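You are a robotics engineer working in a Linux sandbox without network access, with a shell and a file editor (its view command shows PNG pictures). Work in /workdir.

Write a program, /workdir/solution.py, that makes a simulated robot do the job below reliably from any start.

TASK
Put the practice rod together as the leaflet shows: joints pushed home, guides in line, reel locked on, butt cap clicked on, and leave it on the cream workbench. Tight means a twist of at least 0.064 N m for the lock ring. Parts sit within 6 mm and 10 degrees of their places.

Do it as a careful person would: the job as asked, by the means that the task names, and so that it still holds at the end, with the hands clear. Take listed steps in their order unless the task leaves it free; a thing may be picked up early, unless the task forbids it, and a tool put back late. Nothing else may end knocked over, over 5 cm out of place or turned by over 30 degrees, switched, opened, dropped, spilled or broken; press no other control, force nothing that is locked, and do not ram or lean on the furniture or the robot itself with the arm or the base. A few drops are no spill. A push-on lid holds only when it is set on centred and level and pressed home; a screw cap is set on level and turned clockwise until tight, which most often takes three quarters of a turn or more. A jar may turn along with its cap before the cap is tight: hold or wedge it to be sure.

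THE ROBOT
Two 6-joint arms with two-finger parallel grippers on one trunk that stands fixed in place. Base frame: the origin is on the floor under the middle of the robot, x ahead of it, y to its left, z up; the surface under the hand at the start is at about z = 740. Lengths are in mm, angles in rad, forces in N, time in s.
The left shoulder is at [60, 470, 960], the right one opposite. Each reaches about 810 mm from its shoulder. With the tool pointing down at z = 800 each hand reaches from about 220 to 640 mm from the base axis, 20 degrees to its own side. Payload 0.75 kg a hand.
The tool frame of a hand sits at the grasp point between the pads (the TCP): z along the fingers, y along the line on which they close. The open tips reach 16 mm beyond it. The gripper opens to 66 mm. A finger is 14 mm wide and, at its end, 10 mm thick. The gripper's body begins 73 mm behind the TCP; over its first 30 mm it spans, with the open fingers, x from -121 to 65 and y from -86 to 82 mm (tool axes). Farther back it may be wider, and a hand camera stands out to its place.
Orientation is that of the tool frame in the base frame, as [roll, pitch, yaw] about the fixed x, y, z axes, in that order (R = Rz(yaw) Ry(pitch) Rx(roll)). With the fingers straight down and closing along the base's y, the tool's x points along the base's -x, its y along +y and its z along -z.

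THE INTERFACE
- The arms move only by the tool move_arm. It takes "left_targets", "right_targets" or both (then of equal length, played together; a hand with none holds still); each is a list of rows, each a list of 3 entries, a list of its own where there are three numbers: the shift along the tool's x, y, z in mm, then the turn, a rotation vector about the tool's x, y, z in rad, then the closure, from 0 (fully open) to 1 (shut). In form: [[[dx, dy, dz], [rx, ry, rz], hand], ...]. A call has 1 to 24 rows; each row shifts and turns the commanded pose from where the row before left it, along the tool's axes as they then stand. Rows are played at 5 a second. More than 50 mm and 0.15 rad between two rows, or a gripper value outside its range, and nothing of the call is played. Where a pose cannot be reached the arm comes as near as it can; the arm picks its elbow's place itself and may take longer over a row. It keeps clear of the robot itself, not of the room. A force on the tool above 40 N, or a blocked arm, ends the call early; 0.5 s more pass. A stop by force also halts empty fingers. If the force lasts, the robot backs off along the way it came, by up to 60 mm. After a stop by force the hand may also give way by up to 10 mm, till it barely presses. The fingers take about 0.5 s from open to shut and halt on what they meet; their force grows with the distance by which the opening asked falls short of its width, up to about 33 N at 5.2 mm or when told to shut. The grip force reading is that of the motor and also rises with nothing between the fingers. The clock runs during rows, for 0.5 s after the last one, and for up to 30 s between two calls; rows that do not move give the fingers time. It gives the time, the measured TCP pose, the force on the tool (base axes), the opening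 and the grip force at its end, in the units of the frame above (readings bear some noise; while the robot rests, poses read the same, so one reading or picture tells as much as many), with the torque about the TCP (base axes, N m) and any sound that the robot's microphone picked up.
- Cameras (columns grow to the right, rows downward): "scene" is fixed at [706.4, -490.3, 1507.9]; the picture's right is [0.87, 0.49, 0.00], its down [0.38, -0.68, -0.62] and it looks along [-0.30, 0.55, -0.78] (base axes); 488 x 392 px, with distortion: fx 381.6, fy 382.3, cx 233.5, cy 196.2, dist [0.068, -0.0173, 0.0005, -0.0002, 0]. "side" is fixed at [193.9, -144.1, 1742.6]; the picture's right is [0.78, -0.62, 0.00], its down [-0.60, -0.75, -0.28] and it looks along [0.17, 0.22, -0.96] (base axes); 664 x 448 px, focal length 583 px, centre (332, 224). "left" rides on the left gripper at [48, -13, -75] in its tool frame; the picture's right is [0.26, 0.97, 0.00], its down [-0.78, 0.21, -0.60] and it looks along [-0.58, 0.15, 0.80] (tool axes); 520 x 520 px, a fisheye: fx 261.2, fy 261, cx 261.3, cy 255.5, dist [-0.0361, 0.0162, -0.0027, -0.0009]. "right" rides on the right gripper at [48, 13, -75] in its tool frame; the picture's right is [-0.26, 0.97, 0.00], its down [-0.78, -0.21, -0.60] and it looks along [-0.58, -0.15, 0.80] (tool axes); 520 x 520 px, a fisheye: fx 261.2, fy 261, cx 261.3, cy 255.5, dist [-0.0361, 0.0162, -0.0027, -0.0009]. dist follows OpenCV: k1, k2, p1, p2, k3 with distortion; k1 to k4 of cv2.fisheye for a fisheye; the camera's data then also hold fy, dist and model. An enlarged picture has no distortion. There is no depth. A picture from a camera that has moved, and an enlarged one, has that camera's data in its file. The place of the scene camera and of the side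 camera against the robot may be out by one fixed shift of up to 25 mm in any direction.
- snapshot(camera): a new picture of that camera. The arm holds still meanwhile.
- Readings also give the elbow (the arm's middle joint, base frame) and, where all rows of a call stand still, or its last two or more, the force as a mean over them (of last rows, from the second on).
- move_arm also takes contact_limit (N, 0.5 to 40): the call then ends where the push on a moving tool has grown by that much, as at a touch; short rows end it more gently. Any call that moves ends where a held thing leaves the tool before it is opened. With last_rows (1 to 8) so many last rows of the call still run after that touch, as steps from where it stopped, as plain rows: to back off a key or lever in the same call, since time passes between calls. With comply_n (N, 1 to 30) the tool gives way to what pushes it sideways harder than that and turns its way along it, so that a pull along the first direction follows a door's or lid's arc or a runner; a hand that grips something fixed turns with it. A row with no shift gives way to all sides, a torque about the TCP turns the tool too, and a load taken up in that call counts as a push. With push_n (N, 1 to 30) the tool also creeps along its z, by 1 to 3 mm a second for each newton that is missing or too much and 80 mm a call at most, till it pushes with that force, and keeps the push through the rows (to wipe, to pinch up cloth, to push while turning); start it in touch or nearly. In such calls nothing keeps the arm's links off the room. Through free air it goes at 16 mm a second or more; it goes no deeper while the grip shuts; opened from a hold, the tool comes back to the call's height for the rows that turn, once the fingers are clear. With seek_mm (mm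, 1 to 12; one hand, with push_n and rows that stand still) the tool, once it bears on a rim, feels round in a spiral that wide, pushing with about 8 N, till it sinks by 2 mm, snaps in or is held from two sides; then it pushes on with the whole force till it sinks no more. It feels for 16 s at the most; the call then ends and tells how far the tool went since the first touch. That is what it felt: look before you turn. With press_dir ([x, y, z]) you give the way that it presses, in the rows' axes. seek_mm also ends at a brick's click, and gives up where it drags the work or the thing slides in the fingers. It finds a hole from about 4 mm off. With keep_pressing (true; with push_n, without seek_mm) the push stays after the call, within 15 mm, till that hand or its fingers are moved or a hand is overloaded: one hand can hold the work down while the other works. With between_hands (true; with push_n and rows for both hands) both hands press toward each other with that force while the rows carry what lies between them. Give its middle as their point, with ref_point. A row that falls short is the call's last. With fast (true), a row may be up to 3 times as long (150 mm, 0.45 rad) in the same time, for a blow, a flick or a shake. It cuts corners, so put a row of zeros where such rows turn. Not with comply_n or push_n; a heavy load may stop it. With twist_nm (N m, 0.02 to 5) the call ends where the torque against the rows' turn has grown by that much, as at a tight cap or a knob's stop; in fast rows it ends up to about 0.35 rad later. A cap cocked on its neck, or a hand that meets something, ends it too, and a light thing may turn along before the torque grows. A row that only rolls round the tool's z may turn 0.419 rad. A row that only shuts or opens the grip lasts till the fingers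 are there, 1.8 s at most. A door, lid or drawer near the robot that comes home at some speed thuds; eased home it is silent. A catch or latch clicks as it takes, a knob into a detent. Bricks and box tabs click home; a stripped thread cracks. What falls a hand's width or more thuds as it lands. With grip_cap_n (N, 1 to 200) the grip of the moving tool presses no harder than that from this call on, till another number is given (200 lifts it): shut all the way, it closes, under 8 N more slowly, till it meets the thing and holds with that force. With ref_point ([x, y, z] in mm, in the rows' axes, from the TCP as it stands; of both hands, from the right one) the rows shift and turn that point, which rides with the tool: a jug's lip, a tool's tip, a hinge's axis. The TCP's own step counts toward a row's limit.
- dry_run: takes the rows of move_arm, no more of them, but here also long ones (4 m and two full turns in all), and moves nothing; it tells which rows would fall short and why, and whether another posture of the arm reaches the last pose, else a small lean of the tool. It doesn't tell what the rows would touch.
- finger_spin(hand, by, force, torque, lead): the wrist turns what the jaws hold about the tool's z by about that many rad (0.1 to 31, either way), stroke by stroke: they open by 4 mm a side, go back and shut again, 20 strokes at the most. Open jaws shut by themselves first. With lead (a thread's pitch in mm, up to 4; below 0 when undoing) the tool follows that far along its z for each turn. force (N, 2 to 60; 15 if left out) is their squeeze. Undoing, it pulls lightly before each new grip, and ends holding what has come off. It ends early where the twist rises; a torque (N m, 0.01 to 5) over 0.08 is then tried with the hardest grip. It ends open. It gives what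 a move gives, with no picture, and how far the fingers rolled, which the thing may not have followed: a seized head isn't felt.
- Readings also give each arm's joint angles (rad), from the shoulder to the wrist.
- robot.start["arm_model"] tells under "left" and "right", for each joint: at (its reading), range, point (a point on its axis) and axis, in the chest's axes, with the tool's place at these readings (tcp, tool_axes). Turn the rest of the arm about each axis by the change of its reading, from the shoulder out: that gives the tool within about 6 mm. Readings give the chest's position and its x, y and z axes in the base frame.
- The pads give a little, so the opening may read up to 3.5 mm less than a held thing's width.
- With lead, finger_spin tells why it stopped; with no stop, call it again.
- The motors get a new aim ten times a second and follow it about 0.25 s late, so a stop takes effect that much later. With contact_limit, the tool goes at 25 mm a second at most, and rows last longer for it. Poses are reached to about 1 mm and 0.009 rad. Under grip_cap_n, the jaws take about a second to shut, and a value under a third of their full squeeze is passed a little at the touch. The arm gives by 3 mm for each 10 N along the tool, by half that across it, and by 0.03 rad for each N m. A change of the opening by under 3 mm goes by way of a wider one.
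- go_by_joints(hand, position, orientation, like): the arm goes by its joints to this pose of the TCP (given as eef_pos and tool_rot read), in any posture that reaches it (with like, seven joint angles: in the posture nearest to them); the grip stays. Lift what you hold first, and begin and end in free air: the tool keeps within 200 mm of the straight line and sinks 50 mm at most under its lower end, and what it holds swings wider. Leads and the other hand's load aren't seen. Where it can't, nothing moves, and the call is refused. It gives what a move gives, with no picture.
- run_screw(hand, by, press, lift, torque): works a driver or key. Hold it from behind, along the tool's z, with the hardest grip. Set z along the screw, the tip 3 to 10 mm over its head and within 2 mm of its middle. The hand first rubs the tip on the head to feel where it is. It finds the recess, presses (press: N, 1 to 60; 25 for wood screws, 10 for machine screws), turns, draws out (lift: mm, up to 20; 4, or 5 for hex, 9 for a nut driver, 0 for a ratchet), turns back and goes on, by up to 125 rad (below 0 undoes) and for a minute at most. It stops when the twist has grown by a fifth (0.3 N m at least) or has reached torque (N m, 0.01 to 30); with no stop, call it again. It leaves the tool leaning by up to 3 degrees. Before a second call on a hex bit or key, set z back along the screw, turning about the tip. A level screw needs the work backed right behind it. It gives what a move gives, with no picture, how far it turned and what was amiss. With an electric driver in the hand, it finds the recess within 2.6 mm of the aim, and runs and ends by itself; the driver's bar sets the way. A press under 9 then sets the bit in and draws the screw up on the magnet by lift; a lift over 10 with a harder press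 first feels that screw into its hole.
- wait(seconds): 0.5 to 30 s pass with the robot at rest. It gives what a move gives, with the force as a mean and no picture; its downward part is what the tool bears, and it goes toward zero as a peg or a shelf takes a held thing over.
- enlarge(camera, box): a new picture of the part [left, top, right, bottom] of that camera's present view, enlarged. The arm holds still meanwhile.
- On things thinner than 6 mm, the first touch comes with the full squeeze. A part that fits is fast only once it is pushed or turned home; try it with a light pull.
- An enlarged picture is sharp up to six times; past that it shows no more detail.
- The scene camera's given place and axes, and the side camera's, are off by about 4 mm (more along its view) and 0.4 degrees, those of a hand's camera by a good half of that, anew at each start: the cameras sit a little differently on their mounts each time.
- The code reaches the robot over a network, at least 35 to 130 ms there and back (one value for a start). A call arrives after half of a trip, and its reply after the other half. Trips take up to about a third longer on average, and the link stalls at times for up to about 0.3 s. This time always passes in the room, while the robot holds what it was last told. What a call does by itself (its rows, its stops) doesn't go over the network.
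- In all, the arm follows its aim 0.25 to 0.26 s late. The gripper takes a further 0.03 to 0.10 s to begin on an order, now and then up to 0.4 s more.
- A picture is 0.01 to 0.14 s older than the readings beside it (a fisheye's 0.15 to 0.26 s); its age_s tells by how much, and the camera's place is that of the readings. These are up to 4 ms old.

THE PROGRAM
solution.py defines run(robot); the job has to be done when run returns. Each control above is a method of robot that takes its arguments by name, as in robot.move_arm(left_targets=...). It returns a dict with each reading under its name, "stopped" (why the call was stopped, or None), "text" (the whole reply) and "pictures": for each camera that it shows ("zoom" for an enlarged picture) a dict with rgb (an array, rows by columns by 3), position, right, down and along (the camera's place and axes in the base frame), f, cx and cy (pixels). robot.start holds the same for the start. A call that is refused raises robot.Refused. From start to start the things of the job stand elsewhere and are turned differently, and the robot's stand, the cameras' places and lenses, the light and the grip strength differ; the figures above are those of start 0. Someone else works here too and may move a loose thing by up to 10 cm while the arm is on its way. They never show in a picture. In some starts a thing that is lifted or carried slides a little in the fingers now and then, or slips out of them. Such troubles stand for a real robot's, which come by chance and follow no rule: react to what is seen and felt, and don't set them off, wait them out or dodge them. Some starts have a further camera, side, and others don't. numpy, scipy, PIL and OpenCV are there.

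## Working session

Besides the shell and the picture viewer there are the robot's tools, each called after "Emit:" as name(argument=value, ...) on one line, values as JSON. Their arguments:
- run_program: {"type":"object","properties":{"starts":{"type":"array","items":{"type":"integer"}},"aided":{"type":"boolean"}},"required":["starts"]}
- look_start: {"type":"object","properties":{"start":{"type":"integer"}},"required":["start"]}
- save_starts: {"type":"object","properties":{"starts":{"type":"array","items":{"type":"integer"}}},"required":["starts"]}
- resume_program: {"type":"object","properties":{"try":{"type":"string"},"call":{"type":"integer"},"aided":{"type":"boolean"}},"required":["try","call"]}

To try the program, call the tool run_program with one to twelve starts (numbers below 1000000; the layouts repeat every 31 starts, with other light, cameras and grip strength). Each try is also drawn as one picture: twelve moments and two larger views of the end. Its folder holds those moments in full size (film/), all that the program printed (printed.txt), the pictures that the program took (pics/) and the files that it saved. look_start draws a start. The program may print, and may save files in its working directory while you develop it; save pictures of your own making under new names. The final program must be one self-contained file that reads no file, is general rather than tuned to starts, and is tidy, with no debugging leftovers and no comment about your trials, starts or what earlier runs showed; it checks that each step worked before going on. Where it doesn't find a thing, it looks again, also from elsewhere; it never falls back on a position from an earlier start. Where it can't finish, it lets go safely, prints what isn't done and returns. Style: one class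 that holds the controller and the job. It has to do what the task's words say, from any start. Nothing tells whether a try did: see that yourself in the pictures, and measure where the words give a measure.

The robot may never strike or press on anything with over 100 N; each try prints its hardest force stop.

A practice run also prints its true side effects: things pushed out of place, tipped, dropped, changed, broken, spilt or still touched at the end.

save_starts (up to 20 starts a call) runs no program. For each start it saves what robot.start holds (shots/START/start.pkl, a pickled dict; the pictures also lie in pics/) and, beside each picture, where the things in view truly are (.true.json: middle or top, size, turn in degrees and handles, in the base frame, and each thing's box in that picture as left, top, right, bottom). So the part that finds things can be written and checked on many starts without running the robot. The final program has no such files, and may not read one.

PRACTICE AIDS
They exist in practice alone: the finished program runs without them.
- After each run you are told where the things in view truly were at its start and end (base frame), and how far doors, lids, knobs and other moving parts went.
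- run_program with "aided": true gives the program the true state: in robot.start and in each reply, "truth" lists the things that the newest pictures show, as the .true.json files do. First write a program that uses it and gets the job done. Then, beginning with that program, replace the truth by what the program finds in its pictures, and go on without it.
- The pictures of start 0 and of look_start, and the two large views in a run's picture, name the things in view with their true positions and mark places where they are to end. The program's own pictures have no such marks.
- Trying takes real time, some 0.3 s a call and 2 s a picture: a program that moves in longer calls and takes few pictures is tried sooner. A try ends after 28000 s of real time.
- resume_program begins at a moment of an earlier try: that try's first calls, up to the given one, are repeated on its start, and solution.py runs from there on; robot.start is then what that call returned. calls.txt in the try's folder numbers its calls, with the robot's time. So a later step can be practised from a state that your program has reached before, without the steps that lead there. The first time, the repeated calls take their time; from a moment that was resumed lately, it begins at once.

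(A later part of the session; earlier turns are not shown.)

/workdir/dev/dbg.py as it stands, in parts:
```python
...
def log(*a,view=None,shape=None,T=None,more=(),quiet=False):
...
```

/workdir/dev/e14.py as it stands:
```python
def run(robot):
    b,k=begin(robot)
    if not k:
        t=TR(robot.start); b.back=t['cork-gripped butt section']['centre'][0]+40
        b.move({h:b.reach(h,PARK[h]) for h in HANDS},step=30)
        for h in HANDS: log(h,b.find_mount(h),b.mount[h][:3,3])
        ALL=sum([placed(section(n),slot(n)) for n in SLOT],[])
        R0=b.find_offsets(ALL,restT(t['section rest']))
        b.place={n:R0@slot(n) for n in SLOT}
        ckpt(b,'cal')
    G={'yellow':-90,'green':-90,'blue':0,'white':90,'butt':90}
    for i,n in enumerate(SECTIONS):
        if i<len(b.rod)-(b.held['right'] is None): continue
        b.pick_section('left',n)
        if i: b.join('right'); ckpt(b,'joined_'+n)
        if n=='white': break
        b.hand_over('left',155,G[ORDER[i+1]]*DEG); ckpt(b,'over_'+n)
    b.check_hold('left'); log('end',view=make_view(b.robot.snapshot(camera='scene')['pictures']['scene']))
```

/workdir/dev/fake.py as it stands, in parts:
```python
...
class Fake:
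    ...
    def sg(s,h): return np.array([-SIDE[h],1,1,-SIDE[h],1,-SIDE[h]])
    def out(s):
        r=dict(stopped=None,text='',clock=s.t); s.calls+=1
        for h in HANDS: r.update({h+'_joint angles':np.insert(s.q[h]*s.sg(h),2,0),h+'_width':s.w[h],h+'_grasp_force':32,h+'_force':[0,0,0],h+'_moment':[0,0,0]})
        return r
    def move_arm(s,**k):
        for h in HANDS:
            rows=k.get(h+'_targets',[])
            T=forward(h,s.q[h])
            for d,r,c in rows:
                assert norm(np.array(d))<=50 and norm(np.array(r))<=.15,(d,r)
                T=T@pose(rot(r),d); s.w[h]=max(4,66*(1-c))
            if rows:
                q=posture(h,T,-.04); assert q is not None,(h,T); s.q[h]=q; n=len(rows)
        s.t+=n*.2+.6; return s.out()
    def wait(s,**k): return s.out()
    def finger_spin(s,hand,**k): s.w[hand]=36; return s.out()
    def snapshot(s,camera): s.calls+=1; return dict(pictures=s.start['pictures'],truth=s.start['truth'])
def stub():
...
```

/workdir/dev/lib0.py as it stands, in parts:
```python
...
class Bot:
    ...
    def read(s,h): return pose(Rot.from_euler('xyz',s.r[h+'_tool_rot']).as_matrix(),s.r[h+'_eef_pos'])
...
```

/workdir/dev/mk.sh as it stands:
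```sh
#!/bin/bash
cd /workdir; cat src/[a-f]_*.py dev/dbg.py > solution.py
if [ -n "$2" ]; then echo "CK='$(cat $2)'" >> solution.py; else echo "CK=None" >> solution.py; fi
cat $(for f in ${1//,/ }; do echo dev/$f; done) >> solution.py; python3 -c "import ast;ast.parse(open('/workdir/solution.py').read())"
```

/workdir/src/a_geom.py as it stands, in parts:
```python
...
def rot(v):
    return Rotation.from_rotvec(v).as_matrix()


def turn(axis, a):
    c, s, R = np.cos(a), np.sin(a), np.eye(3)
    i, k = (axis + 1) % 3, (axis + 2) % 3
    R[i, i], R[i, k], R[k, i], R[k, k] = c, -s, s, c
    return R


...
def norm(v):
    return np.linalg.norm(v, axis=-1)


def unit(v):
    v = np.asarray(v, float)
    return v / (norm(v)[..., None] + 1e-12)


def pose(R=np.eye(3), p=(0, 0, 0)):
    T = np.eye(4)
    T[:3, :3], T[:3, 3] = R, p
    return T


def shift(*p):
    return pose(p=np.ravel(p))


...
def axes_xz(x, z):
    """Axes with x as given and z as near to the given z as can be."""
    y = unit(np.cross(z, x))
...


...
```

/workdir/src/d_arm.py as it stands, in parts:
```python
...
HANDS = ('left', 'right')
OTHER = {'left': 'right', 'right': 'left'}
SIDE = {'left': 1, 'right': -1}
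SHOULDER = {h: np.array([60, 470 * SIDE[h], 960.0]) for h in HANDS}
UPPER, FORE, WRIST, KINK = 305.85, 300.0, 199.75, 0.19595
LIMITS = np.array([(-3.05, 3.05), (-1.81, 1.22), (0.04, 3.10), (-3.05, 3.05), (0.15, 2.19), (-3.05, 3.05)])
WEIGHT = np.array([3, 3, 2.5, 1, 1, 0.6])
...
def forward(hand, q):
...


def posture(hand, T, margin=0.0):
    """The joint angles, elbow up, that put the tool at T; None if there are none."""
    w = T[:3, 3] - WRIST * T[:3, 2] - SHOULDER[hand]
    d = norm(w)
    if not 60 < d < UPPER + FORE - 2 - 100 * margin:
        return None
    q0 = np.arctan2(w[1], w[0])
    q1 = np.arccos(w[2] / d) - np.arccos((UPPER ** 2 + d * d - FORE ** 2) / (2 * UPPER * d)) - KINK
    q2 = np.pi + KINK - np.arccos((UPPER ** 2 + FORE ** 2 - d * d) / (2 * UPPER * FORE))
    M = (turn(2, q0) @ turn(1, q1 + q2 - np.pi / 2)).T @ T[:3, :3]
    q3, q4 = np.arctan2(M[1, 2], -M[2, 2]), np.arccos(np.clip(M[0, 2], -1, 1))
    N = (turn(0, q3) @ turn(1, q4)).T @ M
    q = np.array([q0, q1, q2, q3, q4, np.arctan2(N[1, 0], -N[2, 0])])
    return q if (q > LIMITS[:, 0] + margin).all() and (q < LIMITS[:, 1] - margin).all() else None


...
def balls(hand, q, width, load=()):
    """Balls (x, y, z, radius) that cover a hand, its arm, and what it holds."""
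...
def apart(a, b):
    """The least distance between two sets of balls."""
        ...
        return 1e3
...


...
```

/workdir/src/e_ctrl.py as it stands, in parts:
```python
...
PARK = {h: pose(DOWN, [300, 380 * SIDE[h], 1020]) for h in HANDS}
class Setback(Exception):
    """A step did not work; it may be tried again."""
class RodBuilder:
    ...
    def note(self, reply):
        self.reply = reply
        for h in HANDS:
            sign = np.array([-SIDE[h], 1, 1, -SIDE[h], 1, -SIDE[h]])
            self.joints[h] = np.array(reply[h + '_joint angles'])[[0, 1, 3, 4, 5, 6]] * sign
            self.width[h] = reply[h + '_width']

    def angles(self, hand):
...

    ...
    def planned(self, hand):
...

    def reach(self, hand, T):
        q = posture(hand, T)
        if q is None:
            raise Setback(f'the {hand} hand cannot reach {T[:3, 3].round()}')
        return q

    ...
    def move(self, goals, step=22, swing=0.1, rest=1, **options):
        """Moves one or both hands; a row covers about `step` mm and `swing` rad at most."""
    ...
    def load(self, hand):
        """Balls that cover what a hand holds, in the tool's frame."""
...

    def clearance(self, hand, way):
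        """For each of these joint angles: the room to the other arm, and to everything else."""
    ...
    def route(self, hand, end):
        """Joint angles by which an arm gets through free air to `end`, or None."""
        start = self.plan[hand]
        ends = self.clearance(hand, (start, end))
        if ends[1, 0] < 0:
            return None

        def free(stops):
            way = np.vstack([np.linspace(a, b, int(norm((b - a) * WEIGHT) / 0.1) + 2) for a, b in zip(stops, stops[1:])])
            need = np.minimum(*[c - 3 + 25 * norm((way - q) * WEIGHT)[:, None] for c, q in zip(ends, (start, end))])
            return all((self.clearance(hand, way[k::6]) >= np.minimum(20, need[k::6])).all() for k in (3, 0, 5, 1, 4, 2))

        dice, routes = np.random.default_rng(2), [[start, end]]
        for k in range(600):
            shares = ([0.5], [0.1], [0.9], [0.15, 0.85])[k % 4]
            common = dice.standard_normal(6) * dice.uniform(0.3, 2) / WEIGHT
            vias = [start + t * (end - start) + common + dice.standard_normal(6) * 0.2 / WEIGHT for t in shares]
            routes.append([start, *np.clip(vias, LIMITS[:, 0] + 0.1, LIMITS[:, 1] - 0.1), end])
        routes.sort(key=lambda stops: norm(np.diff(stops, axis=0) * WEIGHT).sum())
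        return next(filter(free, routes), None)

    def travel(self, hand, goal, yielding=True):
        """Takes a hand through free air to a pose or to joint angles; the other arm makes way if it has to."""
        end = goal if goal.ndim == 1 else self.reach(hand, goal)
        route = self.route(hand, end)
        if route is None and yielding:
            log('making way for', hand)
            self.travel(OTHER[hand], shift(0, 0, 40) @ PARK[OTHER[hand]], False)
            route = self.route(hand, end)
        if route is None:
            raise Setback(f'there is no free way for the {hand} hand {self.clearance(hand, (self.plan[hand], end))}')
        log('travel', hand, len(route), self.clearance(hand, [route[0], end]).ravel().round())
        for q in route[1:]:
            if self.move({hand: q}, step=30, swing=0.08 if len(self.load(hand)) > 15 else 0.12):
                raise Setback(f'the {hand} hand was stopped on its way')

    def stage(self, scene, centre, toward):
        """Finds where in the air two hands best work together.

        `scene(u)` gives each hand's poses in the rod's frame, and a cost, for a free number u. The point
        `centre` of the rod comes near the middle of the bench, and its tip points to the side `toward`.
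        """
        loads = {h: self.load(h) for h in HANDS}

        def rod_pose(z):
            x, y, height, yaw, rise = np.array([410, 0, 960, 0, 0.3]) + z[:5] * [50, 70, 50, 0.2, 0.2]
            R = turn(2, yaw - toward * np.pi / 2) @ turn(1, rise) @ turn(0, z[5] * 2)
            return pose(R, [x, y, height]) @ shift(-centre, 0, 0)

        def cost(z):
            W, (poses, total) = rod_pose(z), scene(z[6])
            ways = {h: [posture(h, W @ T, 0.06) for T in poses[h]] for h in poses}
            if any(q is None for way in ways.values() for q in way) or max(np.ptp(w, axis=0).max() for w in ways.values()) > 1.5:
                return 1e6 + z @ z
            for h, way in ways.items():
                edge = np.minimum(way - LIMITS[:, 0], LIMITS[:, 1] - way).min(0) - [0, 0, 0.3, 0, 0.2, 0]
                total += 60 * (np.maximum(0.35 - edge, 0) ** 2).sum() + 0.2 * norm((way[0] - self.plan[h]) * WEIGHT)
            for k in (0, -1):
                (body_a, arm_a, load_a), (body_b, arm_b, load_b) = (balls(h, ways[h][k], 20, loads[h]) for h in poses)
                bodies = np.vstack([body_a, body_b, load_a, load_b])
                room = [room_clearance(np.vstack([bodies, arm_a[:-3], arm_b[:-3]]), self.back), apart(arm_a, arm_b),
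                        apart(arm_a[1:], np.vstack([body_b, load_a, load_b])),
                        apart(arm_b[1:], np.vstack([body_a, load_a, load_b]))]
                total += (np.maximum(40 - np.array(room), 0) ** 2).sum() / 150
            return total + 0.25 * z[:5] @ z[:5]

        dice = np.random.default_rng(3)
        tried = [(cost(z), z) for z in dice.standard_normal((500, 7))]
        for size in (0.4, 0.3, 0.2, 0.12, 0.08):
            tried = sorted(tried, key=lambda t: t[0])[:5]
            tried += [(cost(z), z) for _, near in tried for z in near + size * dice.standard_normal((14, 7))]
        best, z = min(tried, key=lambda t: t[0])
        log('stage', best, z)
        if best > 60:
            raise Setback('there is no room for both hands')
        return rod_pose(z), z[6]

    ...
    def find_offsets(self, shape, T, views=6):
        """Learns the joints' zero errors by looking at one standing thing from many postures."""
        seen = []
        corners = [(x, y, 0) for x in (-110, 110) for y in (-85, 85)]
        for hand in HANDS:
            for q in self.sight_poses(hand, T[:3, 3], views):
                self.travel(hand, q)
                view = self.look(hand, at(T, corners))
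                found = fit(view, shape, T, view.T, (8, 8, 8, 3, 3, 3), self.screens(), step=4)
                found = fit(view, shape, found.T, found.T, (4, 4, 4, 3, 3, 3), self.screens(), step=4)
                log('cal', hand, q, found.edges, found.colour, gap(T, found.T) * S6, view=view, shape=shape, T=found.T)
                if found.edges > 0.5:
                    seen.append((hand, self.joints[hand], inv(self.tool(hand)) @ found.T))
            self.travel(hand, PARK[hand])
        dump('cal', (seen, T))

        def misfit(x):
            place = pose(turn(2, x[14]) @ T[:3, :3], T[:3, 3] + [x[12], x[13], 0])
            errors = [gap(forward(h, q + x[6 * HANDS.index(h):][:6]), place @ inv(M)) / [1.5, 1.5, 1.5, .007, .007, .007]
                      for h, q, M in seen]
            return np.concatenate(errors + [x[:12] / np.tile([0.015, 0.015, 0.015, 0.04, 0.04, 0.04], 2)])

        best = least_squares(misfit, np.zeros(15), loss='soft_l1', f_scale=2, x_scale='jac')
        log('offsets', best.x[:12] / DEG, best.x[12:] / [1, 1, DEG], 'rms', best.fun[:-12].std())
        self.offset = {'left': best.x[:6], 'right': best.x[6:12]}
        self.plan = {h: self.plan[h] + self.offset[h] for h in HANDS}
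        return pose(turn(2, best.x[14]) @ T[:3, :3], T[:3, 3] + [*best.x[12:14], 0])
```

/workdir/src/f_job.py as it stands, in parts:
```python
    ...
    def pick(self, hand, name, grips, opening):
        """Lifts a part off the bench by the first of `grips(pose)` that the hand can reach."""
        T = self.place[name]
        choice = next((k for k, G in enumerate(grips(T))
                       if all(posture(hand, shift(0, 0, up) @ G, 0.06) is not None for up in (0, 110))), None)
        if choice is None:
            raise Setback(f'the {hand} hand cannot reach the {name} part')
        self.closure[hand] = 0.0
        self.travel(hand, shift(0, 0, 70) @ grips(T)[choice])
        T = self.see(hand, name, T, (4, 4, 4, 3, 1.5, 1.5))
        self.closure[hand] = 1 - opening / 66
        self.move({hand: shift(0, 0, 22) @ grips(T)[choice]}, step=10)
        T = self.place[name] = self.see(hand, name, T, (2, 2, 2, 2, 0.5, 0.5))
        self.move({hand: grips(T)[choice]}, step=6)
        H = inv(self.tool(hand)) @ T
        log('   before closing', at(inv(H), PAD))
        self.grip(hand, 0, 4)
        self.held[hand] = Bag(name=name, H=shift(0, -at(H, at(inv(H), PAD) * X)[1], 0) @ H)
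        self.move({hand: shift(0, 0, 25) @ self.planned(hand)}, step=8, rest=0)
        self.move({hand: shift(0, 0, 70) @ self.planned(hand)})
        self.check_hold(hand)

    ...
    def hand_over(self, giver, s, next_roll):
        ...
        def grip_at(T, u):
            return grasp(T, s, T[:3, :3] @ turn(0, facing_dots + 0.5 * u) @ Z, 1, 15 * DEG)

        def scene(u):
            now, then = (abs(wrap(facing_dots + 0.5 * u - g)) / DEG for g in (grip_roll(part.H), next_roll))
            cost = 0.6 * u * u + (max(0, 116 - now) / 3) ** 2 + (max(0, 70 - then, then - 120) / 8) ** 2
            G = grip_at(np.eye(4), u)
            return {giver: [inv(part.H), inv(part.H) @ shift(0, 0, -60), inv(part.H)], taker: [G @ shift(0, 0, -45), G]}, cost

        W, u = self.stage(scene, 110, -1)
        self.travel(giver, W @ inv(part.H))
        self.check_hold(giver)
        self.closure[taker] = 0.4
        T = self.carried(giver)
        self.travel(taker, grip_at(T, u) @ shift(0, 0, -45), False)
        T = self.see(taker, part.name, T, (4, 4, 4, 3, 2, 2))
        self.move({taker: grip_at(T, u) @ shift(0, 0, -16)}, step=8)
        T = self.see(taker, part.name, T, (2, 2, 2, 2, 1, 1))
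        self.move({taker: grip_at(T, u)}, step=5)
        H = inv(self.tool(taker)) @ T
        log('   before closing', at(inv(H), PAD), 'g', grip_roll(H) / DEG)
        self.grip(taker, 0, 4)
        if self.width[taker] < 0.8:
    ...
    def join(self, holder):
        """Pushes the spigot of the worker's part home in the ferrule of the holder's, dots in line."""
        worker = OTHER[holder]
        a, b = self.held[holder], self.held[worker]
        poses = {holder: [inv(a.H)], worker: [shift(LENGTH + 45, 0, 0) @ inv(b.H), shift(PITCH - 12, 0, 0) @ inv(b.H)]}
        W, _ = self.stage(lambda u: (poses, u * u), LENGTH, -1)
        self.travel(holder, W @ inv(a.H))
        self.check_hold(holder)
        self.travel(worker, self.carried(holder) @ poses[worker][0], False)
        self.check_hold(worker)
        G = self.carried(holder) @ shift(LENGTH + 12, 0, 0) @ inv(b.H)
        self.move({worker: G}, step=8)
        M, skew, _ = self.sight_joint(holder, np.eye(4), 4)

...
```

```bash
cd /workdir; python3 - <<'E'
s=open('/workdir/src/e_ctrl.py').read()
s=s.replace("int(norm((b - a) * WEIGHT) / 0.1) + 2)","int(norm((b - a) * WEIGHT) / 0.1) + 6)")
i=s.index("    def travel("); j=s.index("    def stage(")
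s=s[:i]+'''    def make_way(self, hand, needed):
        """Shifts a hand aside, by as little as frees the room that the balls `needed` take."""
        ways = unit([(x, y * SIDE[hand], z) for x in (0, -1) for y in (1, 0) for z in (0, 1)][:-2] + [Z - X])
        for d in [far * way for far in (50, 100, 160, 230, 320) for way in ways]:
            q = posture(hand, shift(d) @ self.planned(hand), 0.08)
            if (q is not None and apart(np.vstack(balls(hand, q, self.width[hand], self.load(hand))), needed) > 40
                    and self.clearance(hand, [q]).min() > 15):
                return self.travel(hand, q, False)
        self.travel(hand, PARK[hand], False)

    def travel(self, hand, goal, yielding=True):
        """Takes a hand through free air to a pose or to joint angles; the other arm makes way if it has to."""
        end = goal if goal.ndim == 1 else self.reach(hand, goal)
        if yielding and self.clearance(hand, [end])[0, 0] < 30:
            log('making way for', hand)
            self.make_way(OTHER[hand], np.vstack(balls(hand, end, 66, self.load(hand))))
        route = self.route(hand, end)
        if route is None and yielding:
            log('making way (park) for', hand)
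            self.make_way(OTHER[hand], np.vstack([np.vstack(balls(hand, q, 66, self.load(hand)))
                                                  for q in np.linspace(self.plan[hand], end, 8)]))
            route = self.route(hand, end)
        if route is None:
            raise Setback(f'there is no free way for the {hand} hand {self.clearance(hand, (self.plan[hand], end))}')
        log('travel', hand, len(route), self.clearance(hand, [route[0], end]).ravel().round())
        for q in route[1:]:
            if self.move({hand: q}, step=30, swing=0.08 if len(self.load(hand)) > 15 else 0.12):
                raise Setback(f'the {hand} hand was stopped on its way')

'''+s[j:]
open('/workdir/src/e_ctrl.py','w').write(s)
E
dev/mk.sh e14.py; cd dev; (python3 fake.py 0 1 2 3 4 5 6 7 8 9 10 11); grep "stage\|travel\|way" /tmp/fk/log.txt | tail -22
```

```text
0 Setback('the right hand cannot reach [ 424.  -61. 1062.]') sim 279 calls 116 cpu 6 stages ['4.85', '0.73', '1.35', '0.31', '2.91', '2.97'] yield 6
1 Setback('there is no free way for the left hand [[ 45.94  52.53]\n [ 74.04 133.4 ]]') sim 282 calls 116 cpu 12 stages ['4.89', '0.78', '1.36', '0.43', '3.00', '2.58', '4.35'] yield 7
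2 Setback('the right hand cannot reach [ 424.  -62. 1067.]') sim 269 calls 111 cpu 8 stages ['4.93', '0.64', '1.43', '0.48', '2.93', '2.91'] yield 2
3 Setback('the right hand cannot reach [ 424.  -62. 1067.]') sim 275 calls 111 cpu 6 stages ['4.90', '0.68', '1.81', '0.64', '3.04', '2.83'] yield 1
4 Setback('there is no free way for the left hand [[ 27.73  34.81]\n [ 46.67 132.18]]') sim 288 calls 115 cpu 10 stages ['5.07', '0.84', '1.37', '0.44', '2.98', '2.66', '4.24'] yield 4
5 Setback('there is no free way for the left hand [[ 28.15  37.38]\n [ 46.67 132.18]]') sim 300 calls 117 cpu 10 stages ['4.95', '0.68', '1.81', '0.69', '3.15', '2.71', '4.23'] yield 3
6 Setback('the right hand cannot reach [ 425.  -61. 1062.]') sim 273 calls 109 cpu 6 stages ['5.01', '0.61', '1.70', '0.37', '3.17', '2.89'] yield 2
7 Setback('the right hand cannot reach [ 424.  -62. 1067.]') sim 282 calls 115 cpu 7 stages ['4.88', '0.71', '1.81', '0.71', '3.04', '2.83'] yield 2
8 Setback('the right hand cannot reach [ 424.  -62. 1065.]') sim 278 calls 113 cpu 6 stages ['4.87', '0.75', '1.74', '0.36', '3.19', '2.81'] yield 2
9 Setback('the right hand cannot reach [ 424.  -61. 1062.]') sim 275 calls 112 cpu 7 stages ['4.98', '0.66', '1.38', '0.47', '2.97', '2.82'] yield 2
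10 Setback('the right hand cannot reach [ 424.  -62. 1065.]') sim 278 calls 113 cpu 7 stages ['4.97', '0.85', '1.38', '0.41', '3.03', '2.73'] yield 2
11 Setback('the right hand cannot reach [ 425.  -59. 1055.]') sim 283 calls 116 cpu 8 stages ['4.86', '0.70', '1.81', '0.44', '3.09', '2.91'] yield 3
 131.0  making way for right
 131.0  travel left 2 [46. 67. 91. 67.]
 132.2  travel right 2 [ 91. 139.  42. 140.]
 135.0  travel left 2 [42. 67. 27. 90.]
 154.6  stage 1.81 [ 0.48  0.48  1.02  0.93 -0.44 -0.64 -0.57]
 154.6  making way for left
 154.6  travel right 2 [ 40. 180.  84. 152.]
 156.2  travel left 2 [ 84. 109.  55. 130.]
 158.2  travel right 3 [ 53. 152.  28.  98.]
 182.4  travel left 3 [ 36. 160.  72.  42.]
 195.4  stage 0.44 [ 0.18  0.07  0.24 -0.27 -0.14 -0.58  0.03]
 195.4  travel right 2 [ 57. 110. 137. 111.]
 197.2  travel left 2 [137.  67.  27. 117.]
 211.8  stage 3.09 [-0.72  0.51  0.88  1.49  0.33 -0.48 -1.61]
 211.8  making way for left
 211.8  travel right 2 [40. 96. 36. 96.]
 213.0  travel left 2 [ 36. 134.  51. 134.]
 214.8  travel right 2 [48. 96. 28. 53.]
 225.6  travel left 3 [ 46. 151.  36.  42.]
 242.0  stage 2.91 [ 0.25 -0.03  0.99 -0.5  -1.42  0.58  0.56]
 242.0  travel right 3 [21. 64. 83. 60.]
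 264.8  travel left 2 [83. 67. 27. 72.]
```

```bash
cd /workdir; sed -i 's/poses = {holder: \[inv(a.H)\], worker/poses = {holder: [inv(a.H), inv(a.H) @ shift(0, 0, -70), shift(6, 0, 0) @ inv(a.H)], worker/' src/f_job.py
sed -i "s/        log('stage', best, z)/        log('stage', best, z, *[posture(h, rod_pose(z) @ p[0]) for h, p in scene(z[6])[0].items()])/" src/e_ctrl.py; dev/mk.sh e14.py; cd dev; python3 fake.py 0 1;  grep "stage\|travel\|way" /tmp/fk/log.txt | tail -26
```

```text
0 Setback('there is no free way for the left hand [[ 88.51  35.65]\n [ 46.67 132.18]]') sim 288 calls 120 cpu 12 stages ['4.85', '0.73', '1.35', '0.37', '2.85', '3.01', '4.17'] yield 8
1 Setback('there is no free way for the left hand [[ 85.1   31.36]\n [ 46.67 132.18]]') sim 286 calls 117 cpu 11 stages ['4.89', '0.78', '1.36', '0.44', '2.93', '2.75', '4.21'] yield 7
 122.4  travel left 2 [ 58.  67.  27. 101.]
 141.8  stage 1.36 [-0.69  0.33  0.59  0.24 -0.43 -0.57 -0.56] [-0.74  0.66  0.95 -0.73  1.42 -2.33] [ 1.4   0.62  1.59 -1.84  1.17 -2.67]
 141.8  making way for left
 141.8  travel right 2 [ 40. 168.  83. 138.]
 143.4  travel left 2 [ 83. 118.  40. 130.]
 145.0  travel right 3 [ 41. 138.  28.  79.]
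 169.2  travel left 3 [ 36. 163.  31.  42.]
 182.6  stage 0.44 [-0.21  0.34 -0.31 -0.22 -0.11 -0.68 -0.01] [ 1.22  0.65  1.81 -2.17  1.32 -2.46] [-0.53  0.44  1.58 -0.74  1.13 -1.73]
 182.6  travel right 2 [ 14. 104.  97.  48.]
 184.2  travel left 2 [97. 67. 27. 88.]
 198.8  stage 2.93 [-1.27 -0.01  0.55  1.    0.75 -0.43 -1.64] [-0.75  0.71  1.   -1.08  1.36 -2.27] [ 1.39  0.56  1.97 -2.27  1.28 -2.54]
 198.8  making way for left
 198.8  travel right 2 [40. 38. 74. 31.]
 200.0  travel left 2 [ 74. 109.  51. 134.]
 202.6  travel right 2 [48. 31. 28. 57.]
 212.8  making way for left
 212.8  travel right 2 [38. 64. 73. 63.]
 214.0  travel left 3 [ 73. 163.  49.  42.]
 229.8  stage 2.75 [ 0.12 -0.36  0.46 -0.48 -1.91  0.58  0.27] [0.71 0.52 1.13 0.37 1.37 2.34] [-0.98  0.56  2.07  2.69  1.45  2.03]
 229.8  travel right 3 [37. 63. 82. 38.]
 258.2  travel left 3 [82. 67. 27. 63.]
 279.6  stage 4.21 [-1.64 -0.43  1.15  1.33  1.   -1.11  0.7 ] [-0.78  0.8   0.84 -1.24  1.44 -2.39] [ 1.32  0.47  2.2  -2.57  1.43 -2.45]
 279.6  making way for left
 279.6  travel right 2 [ 40. 153. 152. 141.]
 281.6  making way (park) for left
 281.6  travel right 2 [152. 141.  85.  85.]
```

```bash
cd /workdir; python3 - <<'E'
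s=open('/workdir/src/e_ctrl.py').read()
s=s.replace('''            x, y, height, yaw, rise = np.array([410, 0, 960, 0, 0.3]) + z[:5] * [50, 70, 50, 0.2, 0.2]
            R = turn(2, yaw - toward * np.pi / 2) @ turn(1, rise) @ turn(0, z[5] * 2)
            return pose(R, [x, y, height]) @ shift(-centre, 0, 0)
''','''            R = axes_xz(toward, -X) @ rot([0, 0.2 * z[3], 0.2 * z[4]]) @ turn(0, z[5] * 2)
            return pose(R, [410, 0, 980] + z[:3] * [50, 70, 60]) @ shift(-centre, 0, 0)
''').replace("and its tip points to the side `toward`.","and its butt end points about along `toward`.")
open('/workdir/src/e_ctrl.py','w').write(s)
s=open('/workdir/src/f_job.py').read()
s=s.replace("110, -1)","110, -Z)").replace("LENGTH, -1)","LENGTH, -Z)")
open('/workdir/src/f_job.py','w').write(s)
E
dev/mk.sh e14.py; cd dev; python3 fake.py 0 2 3 4 5 6 7 8 1;  grep "stage\|travel\|way" /tmp/fk/log.txt | tail -36
```

```text
  81.2  stage 3.17 [-1.08 -0.1  -0.24  0.97  0.37  1.86  1.21] [-0.65  0.71  1.37 -1.57  1.48 -0.86] [ 0.56  0.64  1.41  1.2   1.35 -2.13]
  81.2  travel left 2 [372.  67. 287.  89.]
  86.6  travel right 2 [287.  85.  36. 134.]
 102.0  making way for left
 102.0  travel right 2 [ 42.  89. 128.  89.]
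 103.6  travel left 2 [125.  98.  82.  42.]
 116.4  stage 2.58 [-0.15 -0.07  1.98  0.09 -0.36 -0.17 -0.16] [ 1.28  0.5   1.06 -1.31  1.35  1.58] [-0.79  0.67  1.88 -2.7   1.36 -0.21]
 116.4  travel right 3 [ 79.  89.  31. 140.]
 128.6  travel left 3 [31. 67. 27. 41.]
 149.2  stage 0.97 [-0.49 -0.17  0.33 -0.28  0.12  0.02 -0.54] [-0.73  0.66  1.7  -2.36  1.43 -0.63] [ 1.29  0.31  1.95 -1.76  0.84  2.21]
 149.2  travel left 2 [ 40. 116.  33.  91.]
 151.2  travel right 3 [ 35. 185.  28. 114.]
 164.0  travel left 3 [ 36.  67. 107.  42.]
 178.6  stage 1.61 [ 0.78 -0.2   1.5  -0.13 -0.83  0.07  0.1 ] [ 1.08  0.27  1.52 -1.48  0.71  1.82] [-0.58  0.82  1.45 -2.02  1.36 -0.83]
 178.6  travel right 2 [107. 121. 151. 140.]
 181.2  travel left 3 [151.  67.  27.  40.]
 199.4  stage 2.88 [-1.2   0.47  0.32  0.45 -0.78  0.24 -1.68] [-0.61  0.58  1.57 -1.78  1.56 -0.97] [ 1.36  0.45  1.94 -2.11  1.    2.6 ]
 199.4  making way for left
 199.4  travel right 2 [ 40. 138.  59. 118.]
 200.6  travel left 2 [ 59. 115.  46. 121.]
 202.4  travel right 3 [ 41. 118.  28.  80.]
 216.4  making way for left
 216.4  travel right 2 [38. 96. 83. 77.]
 217.6  travel left 3 [ 85. 116.  47.  42.]
 231.8  stage 2.38 [-0.6   0.06  1.49  0.35 -0.75 -0.57  0.03] [ 0.61  0.6   1.05  1.4   1.51 -1.78] [-0.58  0.82  1.45 -1.81  1.57 -0.86]
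 231.8  travel right 3 [ 47.  77.  34. 140.]
 247.4  travel left 3 [34. 67. 27. 39.]
 267.2  stage 0.47 [ 0.21 -0.13 -0.27  0.06 -0.16 -0.83 -0.32] [-0.7   0.67  1.67 -2.37  1.31 -0.54] [ 0.48  0.8   1.27  1.39  1.4  -2.08]
 267.2  making way for left
 267.2  travel right 2 [ 40. 144.  79. 132.]
 268.4  travel left 2 [ 79. 114.  59.  81.]
 271.0  travel right 2 [ 56. 132.  28. 106.]
 282.6  travel left 3 [46. 62. 83. 42.]
 296.8  stage 7.78 [-1.31  0.94  0.41  3.2  -1.4  -1.13  0.26] [ 0.82  0.72  0.81  0.97  1.52 -2.18] [-0.47  0.93  1.01 -1.11  1.81 -0.9 ]
 296.8  travel right 2 [ 71.  85.  47. 140.]
 300.6  travel left 2 [47. 67. 27. 28.]Traceback (most recent call last):
  File "/workdir/dev/fake.py", line 50, in <module>
    try: run(f); r='ok'
         ~~~^^^
  File "<string>", line 1158, in run
  File "<string>", line 1115, in g
KeyError: 'text'
```

```bash
cd /workdir
python3 - <<'E'
s=open('/workdir/src/d_arm.py').read()
s=s.replace('''def posture(hand, T, margin=0.0):
    """The joint angles, elbow up, that put the tool at T; None if there are none."""''','''def posture(hand, T, margin=0.0, bend=1):
    """The joint angles that put the tool at T, the wrist bent down (1) or up (-1); None if there are none."""''')
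s=s.replace("q3, q4 = np.arctan2(M[1, 2], -M[2, 2]), np.arccos(np.clip(M[0, 2], -1, 1))","q3, q4 = np.arctan2(bend * M[1, 2], -bend * M[2, 2]), bend * np.arccos(np.clip(M[0, 2], -1, 1))")
s=s.replace("return q if (q > LIMITS[:, 0] + margin).all() and (q < LIMITS[:, 1] - margin).all() else None","return q if leeway(q).min() > margin else None")
s=s.replace("(0.15, 2.19)","(-1.83, 2.19)")
s=s.replace("def posture(",'''def leeway(q):
    """How far each joint is from its limits, and the wrist from lying straight."""
    return np.r_[np.minimum(q - LIMITS[:, 0], LIMITS[:, 1] - q), abs(q[4]) - 0.2]


def posture(''')
open('/workdir/src/d_arm.py','w').write(s)
s=open('/workdir/src/e_ctrl.py').read()
s=s.replace('''    def reach(self, hand, T):
        q = posture(hand, T)
''','''    def reach(self, hand, T, bend=None):
        q = posture(hand, T, 0, bend or np.sign(self.plan[hand][4]))
''')
s=s.replace("q = posture(hand, shift(d) @ self.planned(hand), 0.08)","q = posture(hand, shift(d) @ self.planned(hand), 0.08, np.sign(self.plan[hand][4]))")
s=s.replace("self.travel(hand, PARK[hand], False)","self.travel(hand, self.reach(hand, PARK[hand], 1), False)")
s=s.replace("            routes.append([start, *np.clip(vias, LIMITS[:, 0] + 0.1, LIMITS[:, 1] - 0.1), end])\n","""            vias = np.clip(vias, LIMITS[:, 0] + 0.1, LIMITS[:, 1] - 0.1)
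            vias[:, 4] = np.maximum(abs(vias[:, 4]), 0.4) * np.sign(np.where(np.array(shares) < 0.5, start[4], end[4]))
            routes.append([start, *vias, end])
""")
s=s.replace('''        for q in route[1:]:
            if self.move({hand: q}, step=30, swing=0.08 if len(self.load(hand)) > 15 else 0.12):
                raise Setback(f'the {hand} hand was stopped on its way')
''','''        for a, b in zip(route, route[1:]):
            if a[4] * b[4] < 0:
                before, after = (a + (b - a) * np.clip((abs(a[4]) + d) / abs(b[4] - a[4]), 0, 1) for d in (-0.35, 0.35))
                self.swing(hand, before)
                self.bend_wrist(hand, after)
            self.swing(hand, b)

    def swing(self, hand, q):
        if self.move({hand: q}, step=30, swing=0.08 if len(self.load(hand)) > 15 else 0.12):
            raise Setback(f'the {hand} hand was stopped on its way')

    def bend_wrist(self, hand, q):
        """Takes the wrist through its straight posture, which rows of poses cannot do."""
        aim = q - self.offset[hand]
        T = forward(hand, aim)
        self.note(self.robot.go_by_joints(hand=hand, position=T[:3, 3].tolist(), like=np.insert(aim * SENSE[hand], 2, 0).tolist(),
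                                          orientation=Rotation.from_matrix(T[:3, :3]).as_euler('xyz').tolist()))
        self.aim[hand], self.plan[hand] = aim, q
        log('bent', hand, (self.angles(hand) - q) * 1e3, self.reply['stopped'])
        if abs(self.angles(hand) - q).max() > 0.15:
            self.aim[hand], self.plan[hand] = self.joints[hand], self.angles(hand)
            raise Setback(f'the {hand} wrist did not come round')
''')
s=s.replace('''            sign = np.array([-SIDE[h], 1, 1, -SIDE[h], 1, -SIDE[h]])
            self.joints[h] = np.array(reply[h + '_joint angles'])[[0, 1, 3, 4, 5, 6]] * sign''','''            self.joints[h] = np.delete(reply[h + '_joint angles'], 2) * SENSE[h]''')
s=s.replace("def stage(self, scene, centre, toward):","def stage(self, scene, centre, toward, bend):")
s=s.replace("[posture(h, W @ T, 0.06) for T in poses[h]]","[posture(h, W @ T, 0.06, bend[h]) for T in poses[h]]")
s=s.replace("edge = np.minimum(way - LIMITS[:, 0], LIMITS[:, 1] - way).min(0) - [0, 0, 0.3, 0, 0.2, 0]","edge = np.min([leeway(q) for q in way], 0) - [0, 0, 0.3, 0, -0.15, 0, 0.1]")
s=s.replace("posture(h, rod_pose(z) @ p[0])","posture(h, rod_pose(z) @ p[0], 0, bend[h])")
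s=s.replace("self.travel(hand, PARK[hand])","self.travel(hand, self.reach(hand, PARK[hand], 1))")
open('/workdir/src/e_ctrl.py','w').write(s)
s=open('/workdir/src/d_arm.py').read()
open('/workdir/src/d_arm.py','w').write(s.replace("UPPER, FORE,","SENSE = {h: np.array([-SIDE[h], 1, 1, -SIDE[h], 1, -SIDE[h]]) for h in HANDS}\nUPPER, FORE,",1))
s=open('/workdir/src/f_job.py').read()
s=s.replace("110, -Z)","110, -Z, {giver: 1, taker: -1})").replace("LENGTH, -Z)","LENGTH, -Z, {worker: 1, holder: -1})")
s=s.replace("self.travel(taker, grip_at(T, u) @ shift(0, 0, -45), False)","self.travel(taker, self.reach(taker, grip_at(T, u) @ shift(0, 0, -45), -1), False)")
s=s.replace("self.travel(hand, shift(0, 0, 70) @ grips(T)[choice])","self.travel(hand, self.reach(hand, shift(0, 0, 70) @ grips(T)[choice], 1))")
open('/workdir/src/f_job.py','w').write(s)
s=open('/workdir/dev/fake.py').read()
s=s.replace("q=posture(h,T,-.04);","q=posture(h,T,-.04,np.sign(s.q[h][4]));").replace("    def wait(","    def go_by_joints(s,hand,like,**k): s.q[hand]=np.delete(like,2)*s.sg(hand); s.t+=2; return s.out()\n    def wait(").replace("return dict(pictures=","return dict(text='',pictures=")
open('/workdir/dev/fake.py','w').write(s)
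E
dev/mk.sh e14.py; cd dev; python3 fake.py 0 2 3 4 5 6 7 8 1;  grep "stage\|travel\|way" /tmp/fk/log.txt | tail -38
```

```text
0 ok sim 313 calls 140 cpu 9 stages ['3.21', '2.59', '1.19', '1.38', '2.30', '2.07', '0.46', '5.21'] yield 4
2 ok sim 300 calls 137 cpu 9 stages ['3.10', '2.56', '1.16', '1.51', '2.24', '2.00', '0.44', '4.64'] yield 3
3 ok sim 309 calls 136 cpu 8 stages ['3.21', '2.61', '1.12', '1.51', '2.55', '2.35', '0.47', '4.17'] yield 1
4 ok sim 310 calls 137 cpu 8 stages ['3.40', '2.69', '1.12', '1.39', '2.23', '2.31', '0.44', '4.99'] yield 2
5 ok sim 323 calls 140 cpu 8 stages ['3.23', '2.56', '1.18', '1.36', '2.39', '2.08', '0.48', '4.90'] yield 2
6 ok sim 300 calls 134 cpu 9 stages ['3.19', '2.54', '1.27', '1.58', '2.24', '2.05', '0.44', '4.61'] yield 2
7 ok sim 319 calls 143 cpu 7 stages ['3.21', '2.62', '1.12', '1.51', '2.19', '2.08', '0.48', '4.89'] yield 2
8 ok sim 316 calls 144 cpu 6 stages ['3.10', '2.57', '1.15', '1.57', '2.33', '2.03', '0.46', '5.55'] yield 4
1 ok sim 306 calls 139 cpu 9 stages ['3.25', '2.56', '1.23', '1.42', '2.19', '2.20', '0.42', '5.22'] yield 4
  62.6  travel right 2 [266. 126. 584.  85.]
  67.0  travel left 2 [584.  85. 385.  42.]
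  78.2  stage 3.25 [-0.96  0.46  0.36  0.72  0.02  2.    1.23] [-0.59  0.78  1.06 -1.4   1.78 -1.17] [ 0.64  0.52  1.61 -1.64 -1.08  0.95]
  78.2  travel left 2 [378.  67. 318. 123.]
  84.8  travel right 2 [318.  85.  36. 152.]
 101.8  making way for left
 101.8  travel right 2 [ 42. 123. 118. 123.]
 103.4  travel left 2 [112. 106.  70.  42.]
 117.6  stage 2.56 [-0.3  -0.23  1.89  0.11 -0.55 -0.12 -0.05] [ 1.29  0.53  1.02  1.83 -1.48 -1.5 ] [-0.76  0.68  1.85 -2.55  1.34 -0.29]
 117.6  travel right 2 [ 68. 123.  31. 140.]
 125.8  travel left 3 [31. 67. 27. 39.]
 146.4  stage 1.23 [-0.74 -0.34  0.89  0.09  0.05 -0.02 -0.55] [-0.79  0.55  1.75 -2.44  1.32 -0.53] [ 1.27  0.19  2.07  1.22 -0.81 -0.87]
 146.4  making way for left
 146.4  travel right 2 [ 40. 186.  68. 173.]
 147.6  travel left 2 [ 68. 114.  46. 125.]
 149.0  travel right 3 [ 44. 173.  28. 134.]
 162.4  travel left 3 [ 36. 102. 140.  42.]
 176.8  stage 1.42 [ 0.35 -0.24  1.52  0.43 -0.59  0.01  0.05] [ 1.11  0.2   1.69  1.37 -0.67 -1.15] [-0.62  0.8   1.53 -2.15  1.34 -0.59]
 176.8  travel right 2 [142. 140. 167. 140.]
 178.6  travel left 3 [167.  67.  27.  40.]
 197.6  stage 2.19 [-0.56  0.27  0.15 -0.28 -0.15  0.2  -1.68] [-0.61  0.71  1.49 -1.98  1.6  -0.97] [ 1.22  0.33  1.99  1.02 -0.69 -0.65]
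 197.6  travel left 2 [ 40. 115.  35. 104.]
 199.6  travel right 3 [ 32. 129.  28. 105.]
 211.6  making way for left
 211.6  travel right 2 [ 38. 110.  82. 110.]
 212.8  travel left 2 [83. 84. 57. 42.]
 227.4  stage 2.20 [-0.87 -0.04  1.57  0.17 -0.64 -0.52 -0.11] [ 0.62  0.47  1.24 -1.71 -1.41  1.36] [-0.61  0.85  1.4  -1.8   1.63 -0.92]
 227.4  travel right 2 [ 55. 110.  67. 140.]
 235.4  travel left 3 [67. 67. 27. 42.]
 255.0  stage 0.42 [ 0.19 -0.17 -0.3  -0.06  0.17 -0.73 -0.17] [-0.66  0.78  1.51 -2.22  1.45 -0.71] [ 0.51  0.59  1.64 -1.6  -1.12  0.99]
 255.0  making way for left
 255.0  travel right 2 [ 40. 137.  81. 125.]
 256.2  travel left 2 [ 81. 118.  78.  75.]
 258.2  travel right 2 [ 75. 125.  28. 112.]
 269.8  travel left 3 [ 46.  52. 106.  42.]
 284.2  stage 5.22 [-1.42  0.83  0.54  2.96 -1.43 -1.15  0.06] [ 0.81  0.67  0.9  -2.11 -1.51  0.95] [-0.48  0.89  1.09 -1.16  1.77 -0.89]
 284.2  travel right 2 [ 76.  83.  72. 140.]
 288.4  travel left 2 [72. 67. 27. 29.]
```

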